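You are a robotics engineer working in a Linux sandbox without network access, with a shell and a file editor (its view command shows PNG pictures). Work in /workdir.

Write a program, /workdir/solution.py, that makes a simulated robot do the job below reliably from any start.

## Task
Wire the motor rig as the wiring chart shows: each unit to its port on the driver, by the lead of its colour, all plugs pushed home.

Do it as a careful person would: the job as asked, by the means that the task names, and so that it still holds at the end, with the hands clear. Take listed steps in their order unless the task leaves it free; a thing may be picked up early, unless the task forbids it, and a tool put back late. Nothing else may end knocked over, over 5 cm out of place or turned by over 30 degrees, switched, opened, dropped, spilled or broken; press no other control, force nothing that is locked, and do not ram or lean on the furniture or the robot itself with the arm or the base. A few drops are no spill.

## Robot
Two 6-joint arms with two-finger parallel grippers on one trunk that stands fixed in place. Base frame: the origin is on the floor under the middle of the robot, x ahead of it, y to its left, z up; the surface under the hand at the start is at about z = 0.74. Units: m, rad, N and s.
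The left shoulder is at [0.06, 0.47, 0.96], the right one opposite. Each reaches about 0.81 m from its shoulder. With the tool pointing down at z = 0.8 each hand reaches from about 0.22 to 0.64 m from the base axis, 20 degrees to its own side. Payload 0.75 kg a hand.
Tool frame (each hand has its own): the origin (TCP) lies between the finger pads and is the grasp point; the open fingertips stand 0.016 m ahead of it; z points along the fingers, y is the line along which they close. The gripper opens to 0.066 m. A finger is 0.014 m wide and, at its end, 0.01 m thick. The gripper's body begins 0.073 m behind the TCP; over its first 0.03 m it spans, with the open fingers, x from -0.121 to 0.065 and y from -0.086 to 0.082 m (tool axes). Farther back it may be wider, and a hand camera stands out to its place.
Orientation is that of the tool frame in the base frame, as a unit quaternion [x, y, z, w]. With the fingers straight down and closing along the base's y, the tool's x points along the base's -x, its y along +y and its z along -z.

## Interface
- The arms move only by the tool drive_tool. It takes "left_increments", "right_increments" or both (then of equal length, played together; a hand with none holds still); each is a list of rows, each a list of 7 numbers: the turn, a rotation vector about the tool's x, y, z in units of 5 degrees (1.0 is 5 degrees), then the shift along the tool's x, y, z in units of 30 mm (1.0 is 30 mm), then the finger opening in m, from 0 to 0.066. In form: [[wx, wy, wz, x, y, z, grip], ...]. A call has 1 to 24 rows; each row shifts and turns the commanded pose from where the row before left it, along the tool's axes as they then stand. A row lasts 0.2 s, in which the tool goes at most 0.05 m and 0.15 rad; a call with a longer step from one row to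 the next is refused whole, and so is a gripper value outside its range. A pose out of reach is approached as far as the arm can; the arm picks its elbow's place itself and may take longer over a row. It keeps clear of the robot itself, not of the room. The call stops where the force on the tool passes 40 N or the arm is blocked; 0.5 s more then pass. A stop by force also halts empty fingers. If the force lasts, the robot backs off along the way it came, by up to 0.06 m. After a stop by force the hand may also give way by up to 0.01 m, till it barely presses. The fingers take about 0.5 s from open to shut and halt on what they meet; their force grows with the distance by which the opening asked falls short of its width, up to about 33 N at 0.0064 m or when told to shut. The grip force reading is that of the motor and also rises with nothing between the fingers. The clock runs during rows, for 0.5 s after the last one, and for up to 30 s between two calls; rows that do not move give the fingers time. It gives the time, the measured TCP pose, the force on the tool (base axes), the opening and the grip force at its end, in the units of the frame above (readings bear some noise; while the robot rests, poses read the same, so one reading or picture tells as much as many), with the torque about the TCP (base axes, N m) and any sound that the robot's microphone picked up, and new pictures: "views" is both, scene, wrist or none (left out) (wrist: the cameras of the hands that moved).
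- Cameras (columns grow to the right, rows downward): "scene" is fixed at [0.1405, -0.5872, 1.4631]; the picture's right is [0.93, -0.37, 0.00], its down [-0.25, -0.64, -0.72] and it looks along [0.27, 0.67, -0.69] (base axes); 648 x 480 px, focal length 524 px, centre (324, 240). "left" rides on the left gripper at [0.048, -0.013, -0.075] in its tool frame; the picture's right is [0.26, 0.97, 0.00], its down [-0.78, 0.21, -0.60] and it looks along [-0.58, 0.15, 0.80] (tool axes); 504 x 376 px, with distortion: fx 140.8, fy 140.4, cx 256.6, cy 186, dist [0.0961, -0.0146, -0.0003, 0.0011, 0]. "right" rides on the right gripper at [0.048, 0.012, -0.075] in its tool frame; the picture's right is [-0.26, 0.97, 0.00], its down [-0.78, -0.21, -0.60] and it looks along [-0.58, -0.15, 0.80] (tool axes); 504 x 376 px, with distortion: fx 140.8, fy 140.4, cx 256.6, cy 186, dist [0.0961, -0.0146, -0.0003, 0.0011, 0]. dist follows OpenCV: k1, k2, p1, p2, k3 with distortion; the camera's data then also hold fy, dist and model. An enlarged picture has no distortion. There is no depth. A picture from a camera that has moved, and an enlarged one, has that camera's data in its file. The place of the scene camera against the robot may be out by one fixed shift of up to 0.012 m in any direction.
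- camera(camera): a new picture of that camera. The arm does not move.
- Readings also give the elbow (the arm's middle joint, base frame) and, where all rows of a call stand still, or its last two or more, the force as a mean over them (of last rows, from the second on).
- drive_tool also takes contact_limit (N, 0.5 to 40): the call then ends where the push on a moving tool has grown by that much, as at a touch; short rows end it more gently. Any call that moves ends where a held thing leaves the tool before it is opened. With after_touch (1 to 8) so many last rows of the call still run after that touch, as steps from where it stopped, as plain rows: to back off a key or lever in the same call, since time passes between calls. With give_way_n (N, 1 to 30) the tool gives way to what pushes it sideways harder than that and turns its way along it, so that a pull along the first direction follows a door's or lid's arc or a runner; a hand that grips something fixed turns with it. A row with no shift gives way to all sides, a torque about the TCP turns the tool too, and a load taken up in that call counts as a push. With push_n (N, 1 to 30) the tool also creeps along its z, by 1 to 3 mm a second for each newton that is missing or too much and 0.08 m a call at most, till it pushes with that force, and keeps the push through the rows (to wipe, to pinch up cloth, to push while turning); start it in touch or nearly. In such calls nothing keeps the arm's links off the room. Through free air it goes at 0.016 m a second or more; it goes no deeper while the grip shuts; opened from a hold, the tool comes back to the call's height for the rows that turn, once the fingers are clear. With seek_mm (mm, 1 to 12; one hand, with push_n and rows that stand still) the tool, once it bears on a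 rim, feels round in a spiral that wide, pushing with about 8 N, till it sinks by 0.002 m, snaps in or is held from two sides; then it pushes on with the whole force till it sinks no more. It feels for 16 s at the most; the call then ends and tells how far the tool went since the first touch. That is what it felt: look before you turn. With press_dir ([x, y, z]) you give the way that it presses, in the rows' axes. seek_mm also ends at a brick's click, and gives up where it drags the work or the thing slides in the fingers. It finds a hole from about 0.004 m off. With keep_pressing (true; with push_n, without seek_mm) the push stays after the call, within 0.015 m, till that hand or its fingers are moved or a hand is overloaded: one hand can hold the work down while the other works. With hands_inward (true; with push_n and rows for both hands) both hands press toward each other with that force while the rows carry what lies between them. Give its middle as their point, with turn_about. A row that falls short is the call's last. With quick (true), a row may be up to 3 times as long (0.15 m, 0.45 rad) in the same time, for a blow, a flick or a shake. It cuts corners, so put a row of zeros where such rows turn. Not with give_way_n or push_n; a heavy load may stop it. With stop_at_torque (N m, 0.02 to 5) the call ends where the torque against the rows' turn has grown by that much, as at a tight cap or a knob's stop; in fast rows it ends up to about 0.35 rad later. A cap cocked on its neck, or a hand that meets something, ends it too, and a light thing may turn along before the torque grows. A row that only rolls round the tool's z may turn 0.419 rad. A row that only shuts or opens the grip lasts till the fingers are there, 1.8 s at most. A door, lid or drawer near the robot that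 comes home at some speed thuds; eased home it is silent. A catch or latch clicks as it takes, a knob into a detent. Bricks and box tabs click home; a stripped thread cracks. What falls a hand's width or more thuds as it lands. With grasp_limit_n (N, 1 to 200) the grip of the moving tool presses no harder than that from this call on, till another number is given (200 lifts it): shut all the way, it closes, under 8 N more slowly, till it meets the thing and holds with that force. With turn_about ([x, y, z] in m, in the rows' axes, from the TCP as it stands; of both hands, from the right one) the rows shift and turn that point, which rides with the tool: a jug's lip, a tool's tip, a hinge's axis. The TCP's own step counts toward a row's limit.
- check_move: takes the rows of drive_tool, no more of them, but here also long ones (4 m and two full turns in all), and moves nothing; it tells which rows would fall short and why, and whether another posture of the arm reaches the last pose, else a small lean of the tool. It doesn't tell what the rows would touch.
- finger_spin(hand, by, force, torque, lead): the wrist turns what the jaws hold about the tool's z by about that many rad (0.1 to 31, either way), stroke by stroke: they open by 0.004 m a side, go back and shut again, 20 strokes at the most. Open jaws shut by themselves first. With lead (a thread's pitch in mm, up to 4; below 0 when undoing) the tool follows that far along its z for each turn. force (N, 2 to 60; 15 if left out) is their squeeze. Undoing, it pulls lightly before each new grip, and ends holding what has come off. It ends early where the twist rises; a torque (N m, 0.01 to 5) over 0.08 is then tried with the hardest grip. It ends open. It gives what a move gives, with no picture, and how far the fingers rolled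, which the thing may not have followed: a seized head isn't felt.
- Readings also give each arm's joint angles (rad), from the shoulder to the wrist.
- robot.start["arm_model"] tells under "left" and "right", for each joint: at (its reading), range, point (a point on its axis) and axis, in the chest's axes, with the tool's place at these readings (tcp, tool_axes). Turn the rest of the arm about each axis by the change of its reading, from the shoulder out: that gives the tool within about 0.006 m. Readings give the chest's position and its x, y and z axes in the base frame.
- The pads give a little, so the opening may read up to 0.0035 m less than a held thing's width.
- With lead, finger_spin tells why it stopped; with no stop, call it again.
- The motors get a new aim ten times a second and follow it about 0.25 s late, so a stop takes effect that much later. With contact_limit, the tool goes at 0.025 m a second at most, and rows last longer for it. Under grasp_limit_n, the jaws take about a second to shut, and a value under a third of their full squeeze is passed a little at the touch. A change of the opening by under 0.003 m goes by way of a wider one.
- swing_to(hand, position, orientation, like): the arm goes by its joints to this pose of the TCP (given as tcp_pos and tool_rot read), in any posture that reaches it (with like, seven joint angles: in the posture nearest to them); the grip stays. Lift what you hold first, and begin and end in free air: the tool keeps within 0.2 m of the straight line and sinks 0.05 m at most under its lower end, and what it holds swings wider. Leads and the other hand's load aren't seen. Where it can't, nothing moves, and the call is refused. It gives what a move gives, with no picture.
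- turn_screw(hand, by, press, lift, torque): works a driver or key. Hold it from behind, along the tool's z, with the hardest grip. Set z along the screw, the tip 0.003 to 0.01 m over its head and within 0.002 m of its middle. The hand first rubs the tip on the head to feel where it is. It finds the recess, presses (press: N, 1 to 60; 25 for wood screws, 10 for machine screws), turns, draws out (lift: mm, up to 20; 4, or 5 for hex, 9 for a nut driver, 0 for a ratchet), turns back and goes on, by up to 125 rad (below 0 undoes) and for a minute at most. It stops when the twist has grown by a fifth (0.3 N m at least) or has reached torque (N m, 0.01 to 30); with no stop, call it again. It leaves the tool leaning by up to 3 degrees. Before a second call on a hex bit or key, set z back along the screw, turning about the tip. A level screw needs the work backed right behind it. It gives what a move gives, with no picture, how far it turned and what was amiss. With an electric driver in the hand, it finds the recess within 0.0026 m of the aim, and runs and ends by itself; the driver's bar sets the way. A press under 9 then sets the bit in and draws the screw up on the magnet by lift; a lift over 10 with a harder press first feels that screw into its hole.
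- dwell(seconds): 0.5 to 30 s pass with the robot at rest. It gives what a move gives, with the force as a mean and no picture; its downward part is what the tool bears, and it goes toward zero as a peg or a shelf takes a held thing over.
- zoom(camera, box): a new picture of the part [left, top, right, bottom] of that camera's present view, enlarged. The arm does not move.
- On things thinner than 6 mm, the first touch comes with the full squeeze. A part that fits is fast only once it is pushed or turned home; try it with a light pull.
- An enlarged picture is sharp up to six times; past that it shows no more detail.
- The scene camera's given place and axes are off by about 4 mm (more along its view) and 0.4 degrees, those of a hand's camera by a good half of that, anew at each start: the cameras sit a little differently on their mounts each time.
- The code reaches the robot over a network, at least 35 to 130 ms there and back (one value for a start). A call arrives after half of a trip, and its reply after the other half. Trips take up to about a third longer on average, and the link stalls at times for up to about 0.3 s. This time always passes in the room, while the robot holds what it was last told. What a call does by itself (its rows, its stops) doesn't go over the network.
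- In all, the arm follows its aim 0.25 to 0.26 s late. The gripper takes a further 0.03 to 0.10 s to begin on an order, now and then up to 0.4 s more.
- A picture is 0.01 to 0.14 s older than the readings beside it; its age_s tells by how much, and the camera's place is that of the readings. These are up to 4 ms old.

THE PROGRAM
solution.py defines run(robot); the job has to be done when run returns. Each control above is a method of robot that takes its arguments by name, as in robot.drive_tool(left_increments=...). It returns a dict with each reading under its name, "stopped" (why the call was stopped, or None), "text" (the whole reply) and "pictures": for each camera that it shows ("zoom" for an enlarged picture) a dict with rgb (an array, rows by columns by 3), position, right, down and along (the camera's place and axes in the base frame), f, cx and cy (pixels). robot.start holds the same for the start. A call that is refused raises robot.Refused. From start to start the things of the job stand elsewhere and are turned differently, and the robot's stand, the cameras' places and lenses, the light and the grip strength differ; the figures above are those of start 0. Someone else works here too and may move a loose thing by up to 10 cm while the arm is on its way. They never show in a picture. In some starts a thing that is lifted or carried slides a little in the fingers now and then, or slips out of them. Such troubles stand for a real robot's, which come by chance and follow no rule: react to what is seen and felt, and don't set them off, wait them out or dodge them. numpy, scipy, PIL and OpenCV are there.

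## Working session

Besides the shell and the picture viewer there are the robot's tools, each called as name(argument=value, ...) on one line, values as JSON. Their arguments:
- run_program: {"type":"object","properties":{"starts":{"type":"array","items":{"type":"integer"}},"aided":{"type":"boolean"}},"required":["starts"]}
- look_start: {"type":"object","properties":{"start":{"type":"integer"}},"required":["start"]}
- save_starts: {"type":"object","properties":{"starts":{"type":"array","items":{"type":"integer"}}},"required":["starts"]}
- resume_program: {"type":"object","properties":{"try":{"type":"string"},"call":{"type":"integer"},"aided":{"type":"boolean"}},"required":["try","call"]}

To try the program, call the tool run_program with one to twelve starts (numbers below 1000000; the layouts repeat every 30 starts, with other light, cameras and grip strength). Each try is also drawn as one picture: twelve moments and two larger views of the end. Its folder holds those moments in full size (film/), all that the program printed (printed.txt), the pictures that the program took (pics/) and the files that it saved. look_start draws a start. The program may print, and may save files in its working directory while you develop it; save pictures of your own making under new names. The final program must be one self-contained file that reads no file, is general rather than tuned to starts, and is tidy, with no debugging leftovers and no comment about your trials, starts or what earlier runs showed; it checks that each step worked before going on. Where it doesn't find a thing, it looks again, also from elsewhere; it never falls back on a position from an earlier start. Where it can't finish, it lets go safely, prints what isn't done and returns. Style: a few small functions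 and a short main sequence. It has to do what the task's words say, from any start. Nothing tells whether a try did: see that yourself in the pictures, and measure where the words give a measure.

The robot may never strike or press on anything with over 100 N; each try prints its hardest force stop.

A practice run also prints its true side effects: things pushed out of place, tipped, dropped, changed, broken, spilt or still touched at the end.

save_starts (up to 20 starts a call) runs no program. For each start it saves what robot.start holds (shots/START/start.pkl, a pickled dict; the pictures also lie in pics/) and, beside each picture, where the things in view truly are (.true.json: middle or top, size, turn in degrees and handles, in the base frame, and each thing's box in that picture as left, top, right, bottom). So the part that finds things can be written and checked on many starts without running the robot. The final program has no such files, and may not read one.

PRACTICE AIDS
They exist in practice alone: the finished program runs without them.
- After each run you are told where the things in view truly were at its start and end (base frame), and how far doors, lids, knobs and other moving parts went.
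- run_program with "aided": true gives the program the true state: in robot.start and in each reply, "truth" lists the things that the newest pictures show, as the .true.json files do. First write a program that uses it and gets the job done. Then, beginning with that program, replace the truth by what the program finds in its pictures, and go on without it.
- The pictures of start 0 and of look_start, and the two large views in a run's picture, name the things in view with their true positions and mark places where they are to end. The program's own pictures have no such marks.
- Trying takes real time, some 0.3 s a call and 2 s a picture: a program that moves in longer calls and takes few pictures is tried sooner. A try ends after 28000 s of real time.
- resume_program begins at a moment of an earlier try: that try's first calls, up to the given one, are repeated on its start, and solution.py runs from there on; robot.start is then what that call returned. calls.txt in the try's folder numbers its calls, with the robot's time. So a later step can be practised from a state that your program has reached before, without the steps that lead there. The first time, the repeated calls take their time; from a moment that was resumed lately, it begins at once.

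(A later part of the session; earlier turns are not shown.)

```bash
cd /workdir; python3 sm.py 020_start15 all | cut -c1-300; python3 sm.py 020 | grep -v "^[0-9]* [-0-9.]* . [a-z]* ([-0-9,]*) s[0-9.]* c[0-9.]* t8 -> pull[-0-9,()]* o[0-9.]*$" | awk '/#####/{p=($2!="020_start15")} p' | grep '#####\|!' | cut -c1-290
```

```text
##### 020_start15 ['call 969 real 1473 cpu 276 MB 199']  0.4695 -0.030 wired 9
32 -2.0 r white (-109,26,-10) s0.71 c0.0 t25 -> GRIP LS
64 -2.0 r white (-120,46,78) s0.95 c0.0 t25 -> 4 LS
98 -1.6 l red (-92,192,19) s0.98 c0.1 t25 -> BATTERY LS
132 -1.1 l red (-79,153,-36) s0.98 c0.9 t25 -> 1 LS
166 -0.7 r yellow (-124,-31,16) s0.94 c0.0 t25 -> 3 L LS
206 11.3 l yellow (-103,-79,-0) s0.95 c8.7 t31 -> BASE | 8.9 l yellow (-105,-78,1) s0.56 c8.1 t8 -> pull(-219,-9,-89)(-150,110,-77) | 10.8 l yellow (-105,-78,1) s0.54 c8.1 t31 -> BASE | 11.6 r yellow (-106,-77,-4) s0.39 c7.8 t8 -> pull(-150,-77,-6)(-171,-16,-43) !the yellow plug is not to be had whe
221 10.4 l yellow (-104,-80,1) s0.75 c10.8 t8 -> pull(-211,-49,-58)(-191,51,-56) o0.0034
237 7.2 l yellow (-135,-52,-59) s0.80 c10.2 t8 -> pull(-190,80,-92)(-130,140,-92) o0.0033
253 7.1 l yellow (-124,-13,-63) s0.81 c8.1 t8 -> pull(-153,57,-70)(-150,157,-81) o0.0037
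268 -1.7 r green (-139,-24,-60) s0.95 c0.0 t19 -> LAMP LS
303 2.2 r green (-82,-18,58) s0.93 c3.8 t16 -> 6 LS
338 6.7 r yellow (-89,-49,74) s0.74 c5.2 t25 -> relay(-90,-53,74) lay [-130.0, -20.0, 7.0] yaw -0.0
358 4.5 r yellow (-130,-13,44) s0.93 c4.8 t8 -> pull(-160,-57,45)(-191,-97,54) ! the force on the tool changed by as much as  !the right arm was stopped
372 5.9 r yellow (-135,-19,51) s0.94 c0.7 t0 -> relay(-135,-19,51) lay [-190.0, -20.0, 7.0] yaw 0.9
390 2.6 r yellow (-185,-14,61) s0.92 c0.4 t12 -> relay(-186,-16,61) lay [-160.0, -20.0, 7.0] yaw -0.0
409 2.9 r yellow (-172,-22,47) s0.98 c0.1 t0 -> relay(-172,-22,47) lay [-190.0, -20.0, 7.0] yaw 0.5
427 5.2 r yellow (-194,-24,70) s0.93 c2.7 t8 -> pull(-192,-60,-176)(-190,-122,93) o0.0032
445 6.9 r yellow (-163,-99,34) s0.82 c4.2 t8 -> pull(-178,-130,146)(-190,-191,74) | 5.7 r yellow (-164,-101,35) s0.80 c3.6 t12 -> relay(-166,-102,35) !something is under the fingers
459 6.8 r yellow (-165,-80,30) s0.92 c3.0 t8 -> pull(-184,-109,136)(-190,-170,74) | 2.7 r yellow (-166,-81,30) s0.92 c0.5 t12 -> relay(-168,-82,30) lay [-160.0, -20.0, 7.0] yaw 0.2
484 1.0 l yellow (-160,-26,5) s0.94 c0.0 t25 -> BASE LS
520 2.7 l blue (-173,282,-23) s0.88 c1.2 t19 -> 2 L-2.2,0.5 LS
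562 5.6 l blue (-170,221,102) s0.78 c7.9 t8 -> pull(-147,139,102)(-170,59,90) ! the force on the tool changed by as much as  !the left arm was stopped
576 -0.5 l blue (-163,144,109) s0.97 c0.1 t25 -> ELBOW L LS
617 3.0 r orange (-209,-268,4) s0.80 c0.5 t25 -> relay(-205,-268,-176) lay [-160.0, -200.0, 7.0] yaw -0.2
639 5.9 r orange (-160,-190,4) s0.93 c3.7 t8 -> pull(-211,-197,-173)(-209,-276,-120) o0.0033
657 10.3 r orange (-190,-244,54) s0.56 c7.0 t8 -> pull(-212,-280,-126)(-190,-340,-90) | 4.8 r orange (-198,-225,80) s0.75 c3.5 t25 -> 5 !the orange plug is not to be had where it was seen
673 7.4 r orange (-190,-244,54) s0.71 c6.2 t8 -> pull(-207,-390,-102)(-190,-450,-90) !SHORT ["row 2 (row 2: the arm would meet the robot's body; short by 0.004 m and 0.0 rad)"] !something is under the fingers
682 8.5 r orange (-198,-224,79) s0.85 c3.3 t8 -> pull(-207,-276,-111)(-190,-316,-85) !SHORT ["row 2 (row 2: the arm would meet the robot's body; short by 0.004 m and 0.0 rad)"] !SHORT ["row 1 (row 1: the arm would meet the robot's body; short by 0.012 m and 0.017 rad) o0.0035
699 4.7 r orange (-193,-281,89) s0.78 c5.4 t8 -> pull(-194,-327,93)(-190,-367,92) o0.0035
714 4.7 r orange (-191,-325,90) s0.69 c6.2 t8 -> pull(-192,-371,94)(-190,-411,91) o0.0035 !thud
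740 none
750 noneSSSSS !S3:-15.3/0.99/1SSS !S5:-18.7/0.51/0S !SWRIST:-17.2/0.39/0S !SLAMP:-14.3/0.08/0.9
844 none
854 none
864 none
874 noneSSSSSSS !S5:-16.7/0.53/0S !SWRIST:-17.0/0.49/0S !SLAMP:-14.4/0.09/0.88
938 none
948 none
958 none
##### 020_start11 ['call 675 real 1024 cpu 162 MB 195']  0.5243 -0.076 wired 12
244 1.8 r green (-102,-226,-4) s0.96 c0.0 t25 -> LAMP !the green plug does not go into socket LAMP lay [-100.0, -140.0, 7.0] yaw -0.7 !SLAMP:-15.5/0.43/0
372 0.0 l red (-63,189,22) s0.98 c0.2 t25 -> BATTERY !something is under the fingers
##### 020_start13 ['call 577 real 869 cpu 139 MB 201']  0.5309 -0.019 wired 12
65 6.1 r yellow (-85,-93,-38) s0.88 c1.9 t8 -> pull(-121,-65,-36)(-171,-65,-17) | 1.5 r yellow (-83,-91,-38) s0.92 c0.0 t25 -> relay(-86,-88,-38) ! the force on the tool passed its limit at 40 !the right arm was stopped
##### 020_start14 ['call 1127 real 1460 cpu 281 MB 198']  0.5246 -0.026 wired 12
81 -0.9 l yellow (-103,-54,-27) s0.72 c0.0 t31 -> BASE !thud LS
514 noneSSSSSSSS !S6:-13.4/0.47/0S !SGRIP:-15.8/0.85/1SS
608 6.5 r green (-236,-194,65) s0.82 c2.3 t19 -> 6 | none !the green plug is not to be had where it was seen
634 noneSSSSSSSS !S6:-21.5/0.37/0SSS
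707 9.5 r green (-20,-339,-0) s0.00 c2.8 t8 -> pull(-83,-325,36)(-171,-344,2) !pop o0.0031SSSSSSSSSS !SLAMP:-21.5/0.48/0
835 noneSSSSSSSS !S6:-15.9/0.52/0SSS
907 9.9 r green (-20,-324,-0) s0.00 c0.0 t8 -> pull(-117,-345,60)(-191,-324,0) !pop o0.0032SSSSSSSSSS !SLAMP:-20.3/0.49/0
##### 020_start16 ['call 781 real 1227 cpu 207 MB 211']  0.5083 -0.135 wired 12
220 10.2 r yellow (-136,-99,140) s0.31 c10.8 t8 -> pull(-92,-141,84)(-251,-100,0) ! the force on the tool changed by as much as  !the right arm was stopped !pop
234 -2.0 r green (-49,-57,22) s0.97 c0.0 t25 -> LAMP LSSSSSS !SGRIP:-15.3/0.49/0S
##### 020_start17 ['call 583 real 832 cpu 143 MB 200']  0.5187 -0.024 wired 12
##### 020_start18 ['call 801 real 1117 cpu 184 MB 201']  0.5135 -0.040 wired 12
352 0.9 l red (-65,217,14) s0.98 c2.2 t25 -> BATTERY !pop !the left hand did not get there lay [-160.0, 280.0, 7.0] yaw -0.1 !SBATTERY:-17.0/0.49/0 !SBASE:-16.8/0.49/0SSSSSSSS
667 8.4 r green (-106,-186,-22) s0.77 c12.5 t8 -> pull(-203,-90,-75)(-150,10,-77) ! the force on the tool changed by as much as  !the right arm was stopped
716SS !SELBOW:-14.9/0.99/1SSSSSSSSSSS
##### 020_start19 ['call 619 real 940 cpu 163 MB 198'] 0.4759 0.0857  wired 12
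369 0.8 l blue (-110,271,-4) s0.80 c1.1 t19 -> 2 ! the force on the tool passed its limit at 40 !the left arm was stopped
450 5.0 l green (-122,-131,-18) s0.60 c11.4 t8 -> pull(-164,-115,-24)(-211,-15,-53) ! the force on the tool changed by as much as  !the left arm was stopped
535SSSSSSSSS !SWRIST:-14.8/0.99/1SSSS
##### 020_start20 ['call 603 real 920 cpu 142 MB 197']  0.5109 -0.037 wired 12
450 6.1 r green (-114,-149,-79) s0.40 c10.2 t8 -> pull(-177,-60,-17)(-231,61,-61) ! the force on the tool changed by as much as  !the right arm was stopped
##### 020_start21 ['call 590 real 869 cpu 132 MB 198']  0.4697  0.016 wired 12
468 6.4 l red (-160,90,-64) s0.92 c6.1 t19 -> 1 | 5.8 l red (-161,92,-62) s0.80 c7.6 t8 -> pull(-201,168,-66)(-210,288,-76) !SHORT ["row 2 (row 2: the arm would meet the robot's body; short by 0.006 m and 0.0 rad)"] o0.0029
522S !SBASE:-18.2/0.99/1SSSSSSSSSSS
```

View /workdir/runs/020_start15/film.png

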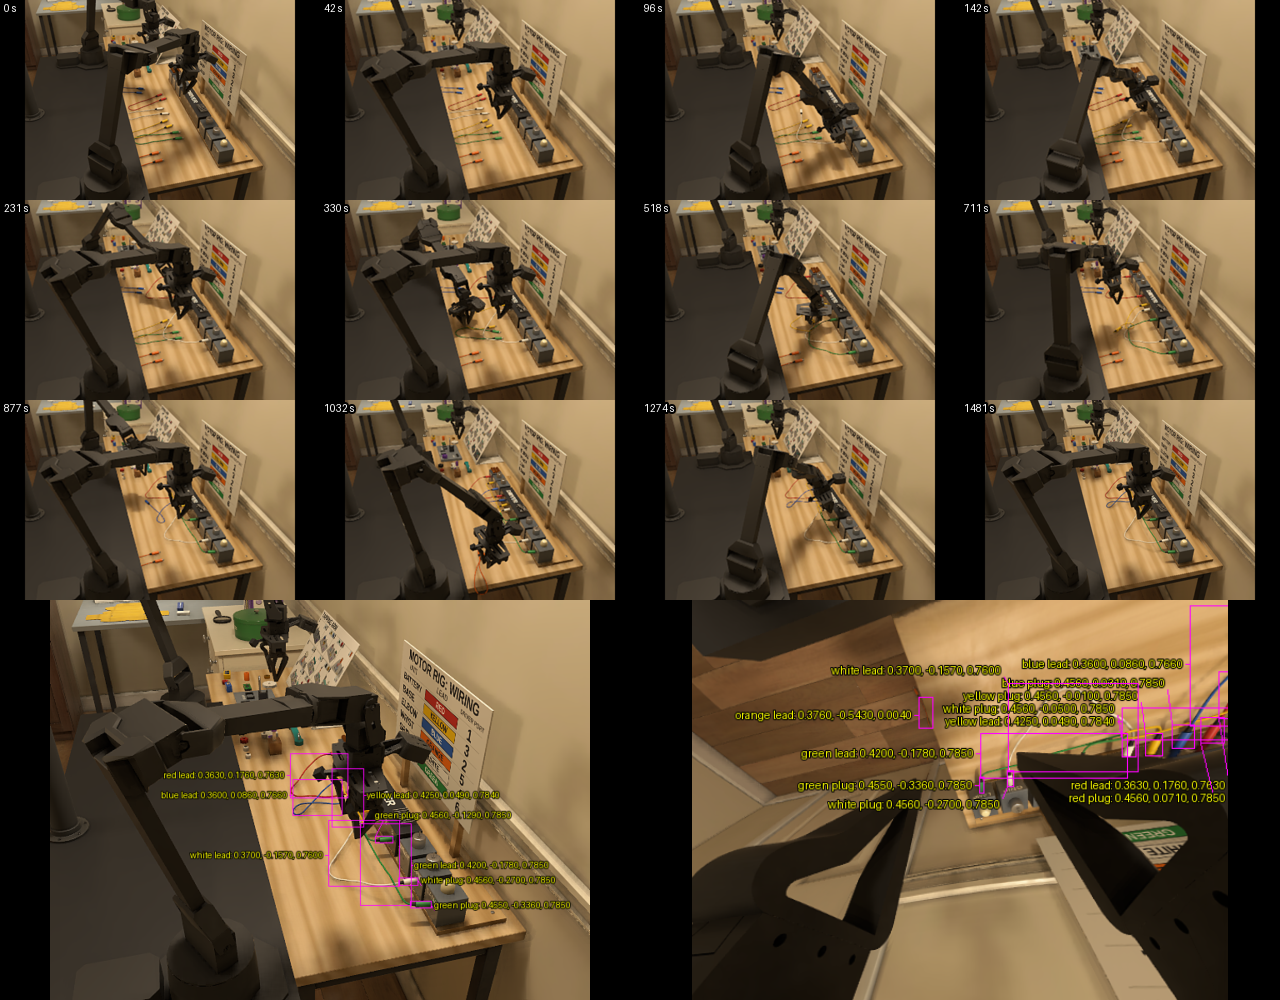

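```bash
cd /workdir && python3 sm.py 020_start14 all | sed -n '14,40p' | cut -c1-200; grep "known" runs/020_start14/log.txt | sed -n '14,34p' | cut -c1-80 | uniq -c; awk '/== call 65 /,/SETBACK/' runs/020_start13/log.txt | grep -v "spot\|look" | tail -5 | cut -c1-170; awk '/== call 369 /,/SETBACK/' runs/020_start19/log.txt | grep -v "spot\|look" | tail -6 | cut -c1-170; python3 tv.py 020_start14 "tag in('survey','approach') and 500<n<625" 5 0.7
```

```text
411 0.5 l blue (-72,298,17) s0.94 c0.3 t31 -> 2 LS
448 9.8 l blue (-58,245,2) s0.35 c8.3 t25 -> ELBOW | 6.3 l blue (-57,242,24) s0.68 c13.4 t8 -> pull(-175,163,51)(-171,63,58) o0.0032
469 2.0 l blue (-163,196,91) s0.95 c4.0 t25 -> ELBOW LS
505 none
514 noneSSSSSSSS !S6:-13.4/0.47/0S !SGRIP:-15.8/0.85/1SS
593 4.8 r green (-236,-194,65) s0.84 c2.3 t8 -> pull(-254,-236,76)(-250,-296,82) o0.0031
608 6.5 r green (-236,-194,65) s0.82 c2.3 t19 -> 6 | none !the green plug is not to be had where it was seen
624 none
634 noneSSSSSSSS !S6:-21.5/0.37/0SSS
697 none
707 9.5 r green (-20,-339,-0) s0.00 c2.8 t8 -> pull(-83,-325,36)(-171,-344,2) !pop o0.0031SSSSSSSSSS !SLAMP:-21.5/0.48/0
781 -0.5 r green (-103,-330,5) s0.96 c1.1 t16 -> LAMP LS
825 none
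835 noneSSSSSSSS !S6:-15.9/0.52/0SSS
897 none
907 9.9 r green (-20,-324,-0) s0.00 c0.0 t8 -> pull(-117,-345,60)(-191,-324,0) !pop o0.0032SSSSSSSSSS !SLAMP:-20.3/0.49/0
987 1.0 r green (-84,-322,-10) s0.93 c0.5 t25 -> LAMP LS
1030 none
1040 -0.9 r green (-248,-208,72) s0.95 c0.6 t16 -> 6 LS
1074SSSSSSSSSSSS
      1   known b(-58,245,2|0.35)
      1   known b(-161,196,92|0.91)
      2   known 
      1   known g(-236,-194,65|0.87)
      1   known g(-236,-194,65|0.82)
      4   known 
      1   known g(-104,-329,6|0.63)
      4   known 
      1   known g(-84,-321,-10|0.91)
      1   known 
      1   known g(-247,-208,72|0.85)
    move r [5.0, -3.0, -12.5] to [-90.0, -85.0, 25.5] left [-1.2, 0.3, -0.4] [0.3, -0.1, -0.0] F [-2.8, -3.7, 2.4]
    move r [2.8, -2.9, -11.3] to [-86.0, -88.1, 14.6] left [-1.5, -1.7, -1.5] [-0.3, 0.4, 0.0] F [0.6, 1.5, 1.2]
    move r [-1.5, -1.7, -3.5] to [-86.0, -88.1, 12.6] left [-1.5, -1.0, -1.6] [-0.2, 0.4, 0.1] F [-2.1, -2.1, 5.4]
STOPPED stopped in row 1 (right hand): the force on the tool passed its limit at 40 N (the readings are from after the stop); the commanded pose is now the measured one [
SETBACK the right arm was stopped
RE 0.8 l blue (-110,271,-4) s0.80 c1.1 t19 -> 2
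    move l [8.7, 3.0, -35.3] to [-121.1, 267.8, 39.7] left [-0.4, -0.5, -0.2] [-0.0, -0.1, -0.0] F [-3.1, 1.9, 2.9]
    move l [3.9, 0.7, -13.4] to [-116.8, 269.0, 26.4] left [-0.6, -0.5, -0.3] [0.0, -0.0, -0.2] F [-1.1, 1.0, 2.5]
    move l [3.1, 0.6, -11.6] to [-113.0, 270.1, 15.1] left [0.9, 1.1, -0.2] [-0.0, 0.0, -0.0] F [-6.9, 1.1, 7.7]
STOPPED stopped in row 1 (left hand): the force on the tool passed its limit at 40 N (the readings are from after the stop); the commanded pose is now the measured one [1
SETBACK the left arm was stopped
```

View /workdir/v/a.png

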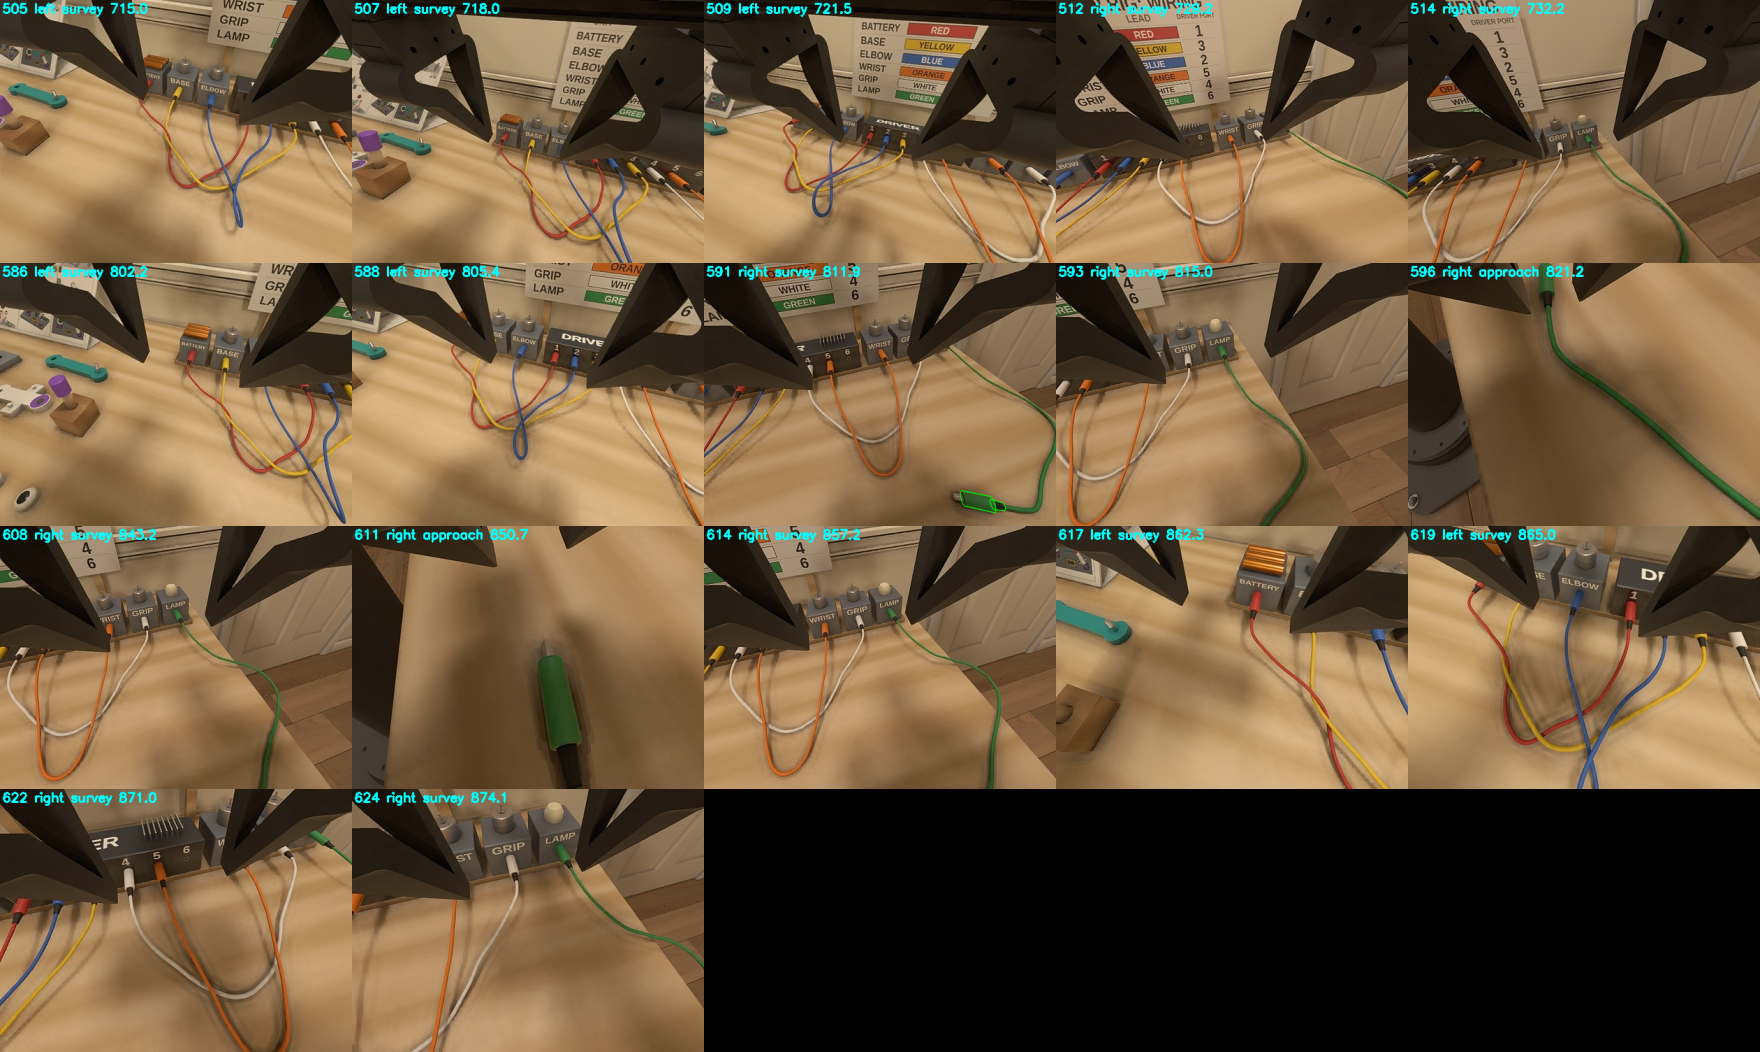

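```bash
cd /workdir && ls && wc -l main.py && sed -n 1,420p main.py
```

```text
__pycache__
an1.py
ba.py
build.py
core.py
dev.py
devlog.py
devrun.py
geo.py
kin.py
main.py
main_013.py
main_016.py
main_017.py
main_018.py
main_020.py
mont.py
obs0.pkl
obs1.pkl
obs_plug.pkl
p.out
pics
plugs.py
probe.py
runs
shots
sm.py
solution.py
st.py
start0
sv.py
t1.py
t_bundle.py
t_ch0.py
t_ch1.py
t_ch2.py
t_col.py
t_col2.py
t_driver.py
t_err.py
t_font.py
t_fr.py
t_fr2.py
t_fr3.py
t_ih.py
t_j.py
t_k.py
t_lay.py
t_loc.py
t_peg.py
t_pl.py
t_plug.py
t_re.py
t_reach.py
t_reg.py
t_shape.py
t_sp.py
t_sp2.py
t_top.py
t_tw.py
t_white.py
tv.py
v
vis.py
1413 main.py
"""Wires the motor rig: each unit to its port on the driver, by the lead that the chart names.

All places are in the rig's frame: the origin is on the bench under the middle of the rig's face,
X runs into the face, Y to the left and Z up. Each hand finds the rig with its own camera and goes
on correcting the model of its arm by the sockets and labels that it sees.
"""
from collections import namedtuple
from contextlib import suppress
from functools import cached_property, lru_cache
from itertools import islice, product

import cv2
import numpy as np
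from scipy.optimize import linear_sum_assignment
from scipy.spatial.transform import Rotation
from devlog import log, mm, dg, desc, DEV  #D

X, Y, Z = np.eye(3)
DEG = np.pi / 180
inv, norm = np.linalg.inv, np.linalg.norm

# The rig's build. For each socket: its y, then its label's y, width and height.
FACE = {
    "BATTERY": (0.31, 0.3093, 0.0496, 0.0082), "BASE": (0.24, 0.2394, 0.0420, 0.0110),
    "ELBOW": (0.17, 0.1702, 0.0494, 0.0100), "1": (0.10, 0.1000, 0.0040, 0.0130),
    "2": (0.06, 0.0602, 0.0090, 0.0130), "3": (0.02, 0.0203, 0.0090, 0.0130),
    "4": (-0.02, -0.0204, 0.0096, 0.0130), "5": (-0.06, -0.0597, 0.0090, 0.0130),
    "6": (-0.10, -0.0998, 0.0090, 0.0130), "WRIST": (-0.17, -0.1703, 0.0496, 0.0106),
    "GRIP": (-0.24, -0.2402, 0.0420, 0.0116), "LAMP": (-0.31, -0.3107, 0.0420, 0.0102),
}
PLATE_Z, SOCKET_Z, LABEL_Z, TOP_Z = 0.012, 0.044, 0.0619, 0.072
DRIVER_WORD = np.array([0.029, 0.041, TOP_Z])
SOCKETS = {name: np.array([0, place[0], SOCKET_Z]) for name, place in FACE.items()}
PX = 0.0004  # a pixel's size where the rig's face is drawn flat
CHART_ROWS = [np.array([0.118, 0, 0.3054 - 0.0331 * row]) for row in range(6)]

# A plug's frame lies in the middle of its body, with x towards the pin. Profiles are (x, radius).
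BODY = [(-0.014, 0.0054), (-0.0135, 0.00585), (0.0135, 0.00585), (0.014, 0.0054)]
RELIEF = [(-0.024, 0.0026), (-0.014, 0.0038)]
SHOULDER, PIN, PLUG_Z = 0.014, 0.010, 0.006
TIP = (SHOULDER + PIN) * X
SLACK = 0.27  # how far from one plug the other may be carried
# log(red / green) and log(blue / green) against the bench's wood: at the palest, at the deepest, and the leeway
TINTS = {"red": ((0.6, 0.2), (1.25, 0.0), 0.22), "orange": ((0.41, -0.24), (0.68, -1.5), 0.13),
         "yellow": ((0.02, -0.68), (0.13, -2.2), 0.15), "green": ((-0.6, -0.14), (-1.15, -0.45), 0.25),
         "blue": ((-0.36, 0.7), (-0.8, 1.0), 0.22), "white": ((-0.11, 0.2), (-0.17, 0.31), 0.11)}

JOINTS = [0, 1, 3, 4, 5, 6]  # the readings that are real joints
STIFFNESS = np.array([200, 300, 300, 60, 150, 20])  # N m / rad
# how far a joint's aim must be ahead to move it backward and forward, rad
FRICTION = np.array([[-3, -25, -8, -3, -3, -3], [3, 13, 7, 3, 3, 3]]) * 1e-3
AJAR, WIDE = 0.021, 0.066  # the fingers' opening beside a plug, and at the most
HOVER = 0.062  # from how far back the hand looks at what it is going to grip


Plug = namedtuple("Plug", "colour sure pose")
# A hand grips a plug or its cord at a pose, to wire it to a socket, to pull it to an end pose, or else to lay it aside.
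Way = namedtuple("Way", "cost hand plug grip_at grasp socket end", defaults=(None, None))


class Setback(Exception):
    """A step did not work; the main loop looks again and plans anew."""


# ---------------------------------------------------------------- geometry

def pose(R=np.eye(3), p=(0, 0, 0)):
    T = np.eye(4)
    T[:3, :3], T[:3, 3] = R, p
    return T


def turn(v):
    return cv2.Rodrigues(np.asarray(v, float))[0]


def nudge(T, d):
    return pose(turn(d[3:]) @ T[:3, :3], T[:3, 3] + d[:3])


def shifted(T, d):
    return pose(T[:3, :3], T[:3, 3] + d)


def backed(T, distance):
    """The tool's pose drawn back along the fingers."""
    return shifted(T, -distance * T[:3, 2])


def offset(A, B):
    return np.r_[B[:3, 3] - A[:3, 3], Rotation.from_matrix(B[:3, :3] @ A[:3, :3].T).as_rotvec()]


def carry(T, P):
    return P @ T[:3, :3].T + T[:3, 3]


def unit(v):
    return v / norm(v, axis=-1, keepdims=True)


def heading(T):
    return np.arctan2(T[1, 0], T[0, 0])


def leaning(tilt, yaw=0.0):
    """The tool's orientation with the fingers tilted forward from straight down."""
    return turn(yaw * Z) @ turn((np.pi - tilt) * Y)


def grid(centre, right, down, nx, ny):
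    return centre + np.arange(-nx, nx + 1)[:, None] * right + np.arange(-ny, ny + 1)[:, None, None] * down


def lattice(xs, ys, zs=(0,)):
    """All points with these coordinates, given in mm."""
    return np.array(list(product(xs, ys, zs))) * 0.001


# ---------------------------------------------------------------- pictures

def camera_pose(pic):
    axes = np.c_[pic["right"], pic["down"], pic["along"]]
    return pose(Rotation.from_matrix(axes).as_matrix(), pic["position"])


def read(image, uv):
    """The image's values at these columns and rows; nought outside it."""
    rows = np.float32(np.clip(uv, -9, 9999)).reshape(len(uv), -1, 2)
    return cv2.remap(image, rows, None, cv2.INTER_LINEAR).reshape(uv.shape[:-1] + image.shape[2:])


class View:
    """An enlarged picture from a hand's camera, with the joint angles q and the camera's pose T."""

    def __init__(self, pic, hand, q):
        self.rgb, self.f, self.centre = pic["rgb"], pic["f"], np.array([pic["cx"], pic["cy"]]) - 0.5
        self.q, self.T, self.wood = q, hand.eye(q), hand.wood
        self.fingers = np.zeros(self.rgb.shape[:2], np.float32)
        for side in (1, -1):
            corners = np.r_[lattice((-8, 8), (0, 4), [17]), lattice((-19, 19), (0, 38), [-43])] + hand.opening / 2 * Y
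            uv = self.project(carry(hand.tool(q), corners * [1, side, 1]))
            cv2.fillConvexPoly(self.fingers, cv2.convexHull(np.int32(uv)), 1)

    @cached_property
    def colours(self):
        """How well each pixel bears each lead's colour, from 0 to 1."""
        light = np.float32((blur(self.rgb, 0.7) + 6) / self.wood)
        tint, maps = np.log(light[..., ::2] / light[..., 1:2]), {}
        for colour, (pale, deep, leeway) in TINTS.items():
            way = np.subtract(deep, pale)
            depth = np.clip((tint - pale) @ way / (way @ way), 0, 1)
            miss = norm(tint - pale - depth[..., None] * way, axis=-1) / (leeway * (1 + 0.5 * depth))
            maps[colour] = np.float32(np.clip(2.5 - 2 * miss, 0, 1))
        maps["white"] *= np.clip(5 * light[..., 1] - 2.5, 0, 1) * (1 - grown(maps["blue"], 2))  # blue on wood blurs to white
        return maps

    def project(self, P):
        Q = (P - self.T[:3, 3]) @ self.T[:3, :3]
        return Q[..., :2] / np.maximum(Q[..., 2:], 1e-4) * self.f + self.centre

    def sample(self, P, image):
        return read(image, self.project(P))

    def sees(self, P, margin=4):
        uv = self.project(P)
        return np.all((uv > margin) & (uv < np.array(self.rgb.shape[1::-1]) - margin), axis=-1)


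def blur(image, sigma):
    return cv2.GaussianBlur(np.float32(image), (0, 0), sigma)


def grown(image, n):
    return cv2.dilate(image, np.ones((2 * n + 1, 2 * n + 1)))


def others(maps, colour):
    return np.max([image for c, image in maps.items() if c != colour], axis=0)


@lru_cache(None)
def lettering(text, w, h, pad):
    """A word drawn w by h pixels large, in the middle of a margin."""
    im = np.zeros((200, 160 * len(text)), np.uint8)
    cv2.putText(im, text, (20, 160), cv2.FONT_HERSHEY_SIMPLEX, 5, 255, 22)
    x, y, a, b = cv2.boundingRect(im)
    nx, ny = (2 * round(s / 2 + pad) + 1 for s in (w, h))
    sx, sy = 4 * w / a, 4 * h / b
    M = np.array([[sx, 0, 2 * nx - 0.5 - sx * (x + a / 2 - 0.5)], [0, sy, 2 * ny - 0.5 - sy * (y + b / 2 - 0.5)]])
    return np.float32(cv2.resize(cv2.warpAffine(im, M, (4 * nx, 4 * ny)), (nx, ny), interpolation=cv2.INTER_AREA))


def likeness(patch, mark, floor):
    """Normalised correlation that gives little for a patch flatter than floor."""
    mark, patch = np.float32(mark - mark.mean()), patch - patch.mean()
    mean, square = (cv2.matchTemplate(a, np.ones_like(mark), cv2.TM_CCORR) / mark.size for a in (patch, patch ** 2))
    spread = np.sqrt(np.maximum(square - mean ** 2, 0) + floor ** 2)
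    return cv2.matchTemplate(patch, mark, cv2.TM_CCORR) / (mark.size * mark.std() * spread)


def summit(a, b, c):
    """Where the parabola through three neighbours peaks, from the middle one."""
    return np.clip(0.5 * (a - c) / np.minimum(a - 2 * b + c, -1e-9), -1, 1)


def peak(score):
    """The highest score and its column and row, from the map's middle."""
    j, i = np.unravel_index(np.argmax(score), score.shape)
    di, dj = (summit(*line[k - 1:k + 2]) if 0 < k < len(line) - 1 else 0 for line, k in ((score[j], i), (score[:, i], j)))
    return score[j, i], i + di - score.shape[1] // 2, j + dj - score.shape[0] // 2


# ---------------------------------------------------------------- seeing the rig

def face_marks():
    """What is to be seen on the rig's face: kind, place and looks."""
    r = np.hypot(*np.mgrid[-15:16, -15:16]) * PX
    ring = np.exp(-((r - 0.0037) / 0.0004) ** 2)
    edge = np.repeat(np.sign(np.arange(-6.0, 7))[:, None], 31, 1)
    for name, (y, label_y, w, h) in FACE.items():
        yield "socket", SOCKETS[name], ring if name.isdigit() else ring - 0.45 * (r < 0.0034)
        if name != "1":  # a bare stroke is no sure mark
            yield "label", np.array([0, label_y, LABEL_Z]), lettering(name, w / PX, h / PX, 5)
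        for dy in (-0.011, 0.011):
            yield "edge", np.array([0, y + dy, PLATE_Z]), edge


def mark_scores(view, n):
    """For each mark in view, how well it fits within n pixels of where it is expected."""
    red, _, blue = cv2.split(np.float32(view.rgb) + 8)
    for kind, P, mark in face_marks():
        h, w = np.array(mark.shape) // 2
        if not view.sees(grid(P, w * PX * Y, h * PX * Z, 1, 1)).all():
            continue
        grain = 0.001 / norm(view.project(P + 0.001 * np.array([Y, Z])) - view.project(P), axis=1).min()
        if grain > (0.0011 if kind == "socket" else 0.0025):
            continue
        area = grid(P, -PX * Y, -PX * Z, w + n, h + n)
        mark = blur(mark, np.hypot(0.8, 0.6 * grain / PX))
        score = likeness(blur(view.sample(area, red), 0.8), mark, 1.5 if kind == "socket" else 3)
        if kind == "edge":  # the plate's upper edge, not its lower one, leads from grey to brown
            score *= likeness(blur(view.sample(area, np.log(red / blue)), 0.8), mark, 0.03) > 0.5
        yield kind, P, grain, score


def match_marks(view, reach):
    """The marks that agree on one shift: (kind, place, ray in the camera's axes, weights for y and z)."""
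    n = int(reach / PX)
    maps, found = list(mark_scores(view, n)), []
    votes = np.zeros((2 * n + 1, 2 * n + 1))
    for kind, _, _, score in maps:
        votes += np.maximum(cv2.dilate(score, np.ones((7, 7))) - 0.5, 0) * (0.3 if kind == "edge" else 1)
    _, i0, j0 = peak(blur(votes, 2))
    down, across = np.mgrid[-n:n + 1, -n:n + 1]
    for kind, P, grain, score in maps:
        least, doubt = {"socket": (0.65, 0.25), "label": (0.75, 0.5), "edge": (0.85, 1.0)}[kind]
        score = score - 15 * np.maximum(np.hypot(down - j0, (across - i0) * (kind != "edge")) * PX - 0.002, 0)
        best, i, j = peak(score[:, n:n + 1] if kind == "edge" else score)
        if best > least and max(abs(i), abs(j)) < n - 0.5:
            ray = (P - i * PX * Y - j * PX * Z - view.T[:3, 3]) @ view.T[:3, :3]
            found.append((kind, P, ray, np.array([kind != "edge", 1]) / (doubt * (grain + PX))))
    return found


def find_driver(view):
    """Searches for the word on the driver's top. Gives the rig's pose that it implies."""
    grey, word = np.float32(view.rgb[..., 1]), blur(lettering("DRIVER", 111, 21, 6), 1.5)
    eye, best = view.T[:3, 3], (0, np.eye(4))
    for yaw, scale in product(np.arange(-14, 15, 2) * DEG, np.arange(0.8, 1.25, 0.04)):
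        R, middle = turn(yaw * Z), eye + scale * (DRIVER_WORD - eye)
        P = grid(middle, -0.001 * R[:, 1], -0.001 * R[:, 0], 250, 120)
        score, i, j = peak(likeness(blur(view.sample(P, grey), 1), word, 8))
        if score > best[0]:
            best = score, pose(R, middle - R @ (DRIVER_WORD + [0.001 * j, 0.001 * i, 0]))
    return best[1]


def read_column(view, words, y, width, height):
    """The order of these words down a column of the chart, or None if it is not plain. Sizes are in mm."""
    grey, scores = np.float32(view.rgb).mean(2), np.zeros((6, 6))
    for row, middle in enumerate(CHART_ROWS):
        patch = blur(view.sample(grid(middle + 0.001 * y * Y, -0.001 * Y, -0.001 * Z, width // 2, height // 2 + 14), grey), 1)
        for k, word in enumerate(words):
            marks = (lettering(word.upper(), stretch * height * len(word), height, 2) for stretch in np.arange(0.6, 1.2, 0.03))
            scores[row, k] = max(np.abs(likeness(patch, blur(mark, 1), 3)).max() for mark in marks)
    rows, order = linear_sum_assignment(scores, maximize=True)
    log("  chart", [words[k] for k in order], scores[rows, order].round(2), np.sort(scores)[:, -2].round(2))  #D
    plain = (scores[rows, order] > 0.65) & (scores.argmax(1) == order)
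    return [words[k] for k in order] if plain.sum() >= 5 else None


# ---------------------------------------------------------------- seeing plugs

def bench_colour(view):
    """The wood's red, green and blue in a view of the bench."""
    P = grid(np.array([-0.13, view.T[1, 3], 0]), 0.004 * X, 0.004 * Y, 30, 60)
    pixels = view.sample(P, blur(view.rgb, 1) + 6)[view.sees(P)]
    pixels = pixels[pixels[:, 1] > 0.5 * np.percentile(pixels[:, 1], 80)]
    return np.median(pixels / pixels[:, 1:2], 0) * np.median(pixels[:, 1])


def colour_channels(view, colour):
    """Images in which this colour outshines bench, fingers and rig. White takes two: it is brighter
    than the fingers and bluer than the bench."""
    light = blur((view.rgb + 6.0) / view.wood, np.clip(view.f / 500, 0.7, 1.3))
    if colour == "white":
        return [np.log(light[..., 2]), 2.5 * np.log(light[..., 2] / light[..., 0])]
    mix = np.exp(np.insert(np.average(TINTS[colour][:2], 0, (2, 1)), 1, 0))
    return [light @ np.float32(mix - mix.mean())]


def fall(images, inner, outer):
    """How much the images darken from the inner to the outer pixels."""
    inner, outer = (np.clip(uv, 0, np.array(images[0].shape[::-1]) - 1) for uv in (inner, outer))
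    return norm([np.maximum(read(image, inner) - read(image, outer), 0) for image in images], axis=0)


def outline(view, T, profile, count):
    """Points of a turned shape that lie on its outline in the picture, their normals, and the outline."""
    a = np.arange(48) * np.pi / 24
    P = np.vstack([np.c_[np.full(48, x), r * np.cos(a), r * np.sin(a)] for x, r in profile])
    uv = np.float32(view.project(carry(T, P)))
    hull = cv2.convexHull(uv, returnPoints=False).ravel()
    loop = np.r_[hull, hull[0]]
    edges = np.diff(uv[loop], axis=0)
    ends = np.r_[0, np.cumsum(norm(edges, axis=1))]
    at = (np.arange(count) + 0.5) * ends[-1] / count
    k = np.searchsorted(ends, at) - 1
    part = ((at - ends[k]) / (ends[k + 1] - ends[k]))[:, None]
    return P[loop[k]] * (1 - part) + P[loop[k + 1]] * part, unit(edges[k][:, ::-1] * [1, -1]), uv[hull]


def coloured_outline(view, T, grain):
    """The outline of a plug's coloured part: its body, less the black relief where that is in front."""
    P, N, body = outline(view, T, BODY, 70)
    if (view.T[:3, 3] - T[:3, 3]) @ T[:3, 0] > -SHOULDER:
        return P, N
    P2, N2, relief = outline(view, T, RELIEF, 36)

    def depth_in(hull, points):
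        return np.array([cv2.pointPolygonTest(hull, uv, True) for uv in view.project(carry(T, points)).tolist()]) * grain

    keep, keep2 = depth_in(relief, P) < -0.0006, depth_in(body, P2) > 0.0008
    return np.r_[P[keep], P2[keep2]], np.r_[N[keep], -N2[keep2]]


def falling_edges(images, uv, normals, reach):
    """Where the images fall most steeply along each normal, and how plain that edge is."""
    pace = max(0.5, reach / 16)
    steps = np.arange(-int(reach / pace) - 3, int(reach / pace) + 4) * pace
    places = uv[:, None] + steps[:, None] * normals[:, None]
    slope = fall(images, places[:, :-2], places[:, 2:])
    k = np.argmax((slope * (1 - 0.6 * (steps[1:-1] / steps[-1]) ** 2))[:, 1:-1], axis=1) + 1
    a, b, c = (slope[np.arange(len(k)), k + d] for d in (-1, 0, 1))
    shift = steps[k + 1] + pace * summit(a, b, c)
    return uv + shift[:, None] * normals, np.clip(b / (0.4 * np.percentile(b, 70) + 1e-9), 0, 1) ** 2


def search_plug(view, images, T, shifts, swings, grain):
    """Yields poses among these shifts and swings (along and about the plug's axes), plainest outline first."""
    P, N = coloured_outline(view, T, grain)
    turns = Rotation.from_rotvec(swings).as_matrix()
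    P = carry(T, (P @ turns.swapaxes(1, 2) + shifts[:, None, None]).reshape(-1, len(P), 3))
    uv, width = view.project(P), max(0.0008 / grain, 1.2) * N
    edges = fall(images, uv - width, uv + width)
    score = (edges / (edges + 0.3 * np.percentile(edges, 95) + 1e-9)).mean(1)
    while True:
        k = score.argmax()
        yield T @ pose(turns[k % len(turns)], shifts[k // len(turns)])
        score[norm(uv[:, ::4] - uv[k, ::4], axis=2).max(1) * grain < 0.0015] = 0


def pull_plug(view, images, T, prior, hidden, grain):
    """Pulls a plug's outline onto the picture's edges. Gives the pose and the share of the outline that fits."""
    def moved(T, d):
        return T @ pose(turn([0, d[3], d[4]]), d[:3])

    def misses(T):
        return np.r_[((view.project(carry(T, P)) - uv) * N).sum(1) * grain / sigma, prior(T)]

    sigma = 0.00015 + 0.5 * grain
    for reach in (0.0015, 0.001, 0.0006):
        P, N = coloured_outline(view, T, grain)
        uv, plain = falling_edges(images, view.project(carry(T, P)), N, reach / grain)
        weight = ~hidden(T, P) if hidden else np.ones(len(P))
        plain *= view.sees(carry(T, P), 2) * weight
        for k in (2, 4, 6):
            miss = misses(T)
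            J = np.array([misses(moved(T, 1e-6 * e)) - miss for e in np.eye(5)]).T / 1e-6
            trust = np.ones(len(miss))
            trust[:len(P)] = plain / (1 + (miss[:len(P)] / max(1, reach / k / sigma)) ** 2)
            H = J.T @ (J * trust[:, None]) + np.diag([2e5, 2e5, 2e5, 30, 30])
            T = moved(T, -np.linalg.solve(H, J.T @ (trust * miss)))
    return T, np.sum((np.abs(misses(T)[:len(P)]) < 1.5) * (plain > 0.15)) / (weight.sum() + 1)


def fit_plug(view, T, colour, prior, shifts, swings, hidden=None):
    """The pose near T at which a plug fits the picture best, and the share of its outline that fits."""
    images, grain = colour_channels(view, colour), norm(T[:3, 3] - view.T[:3, 3]) / view.f
    best = T, 0.0
    for start in islice(search_plug(view, images, T, shifts, swings, grain), 4 if hidden else 1):
        best = max(best, pull_plug(view, images, start, prior, hidden, grain), key=lambda fit: fit[1])
        if best[1] > 0.9:
            break
    return best


def lying(T):
    """How far a plug's pose is from lying on the bench, on its whole length or on one end."""
    return [(T[2, 3] - PLUG_Z - SHOULDER * abs(T[2, 0])) / 0.0004, np.arcsinh(T[2, 0] / 0.02)]


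def plug_scores(view, C, turns, own, covered, dark):
    """How much each place in C, at each turn, looks like a plug: a coloured body, a black relief, a cord."""
    axes = turns[:, :, 0]
    sides = unit(np.cross(axes, (C - view.T[:3, 3])[:, None]))

    def at(image, xs, ys):
        x, y, _ = lattice(xs, ys).T[..., None]
```

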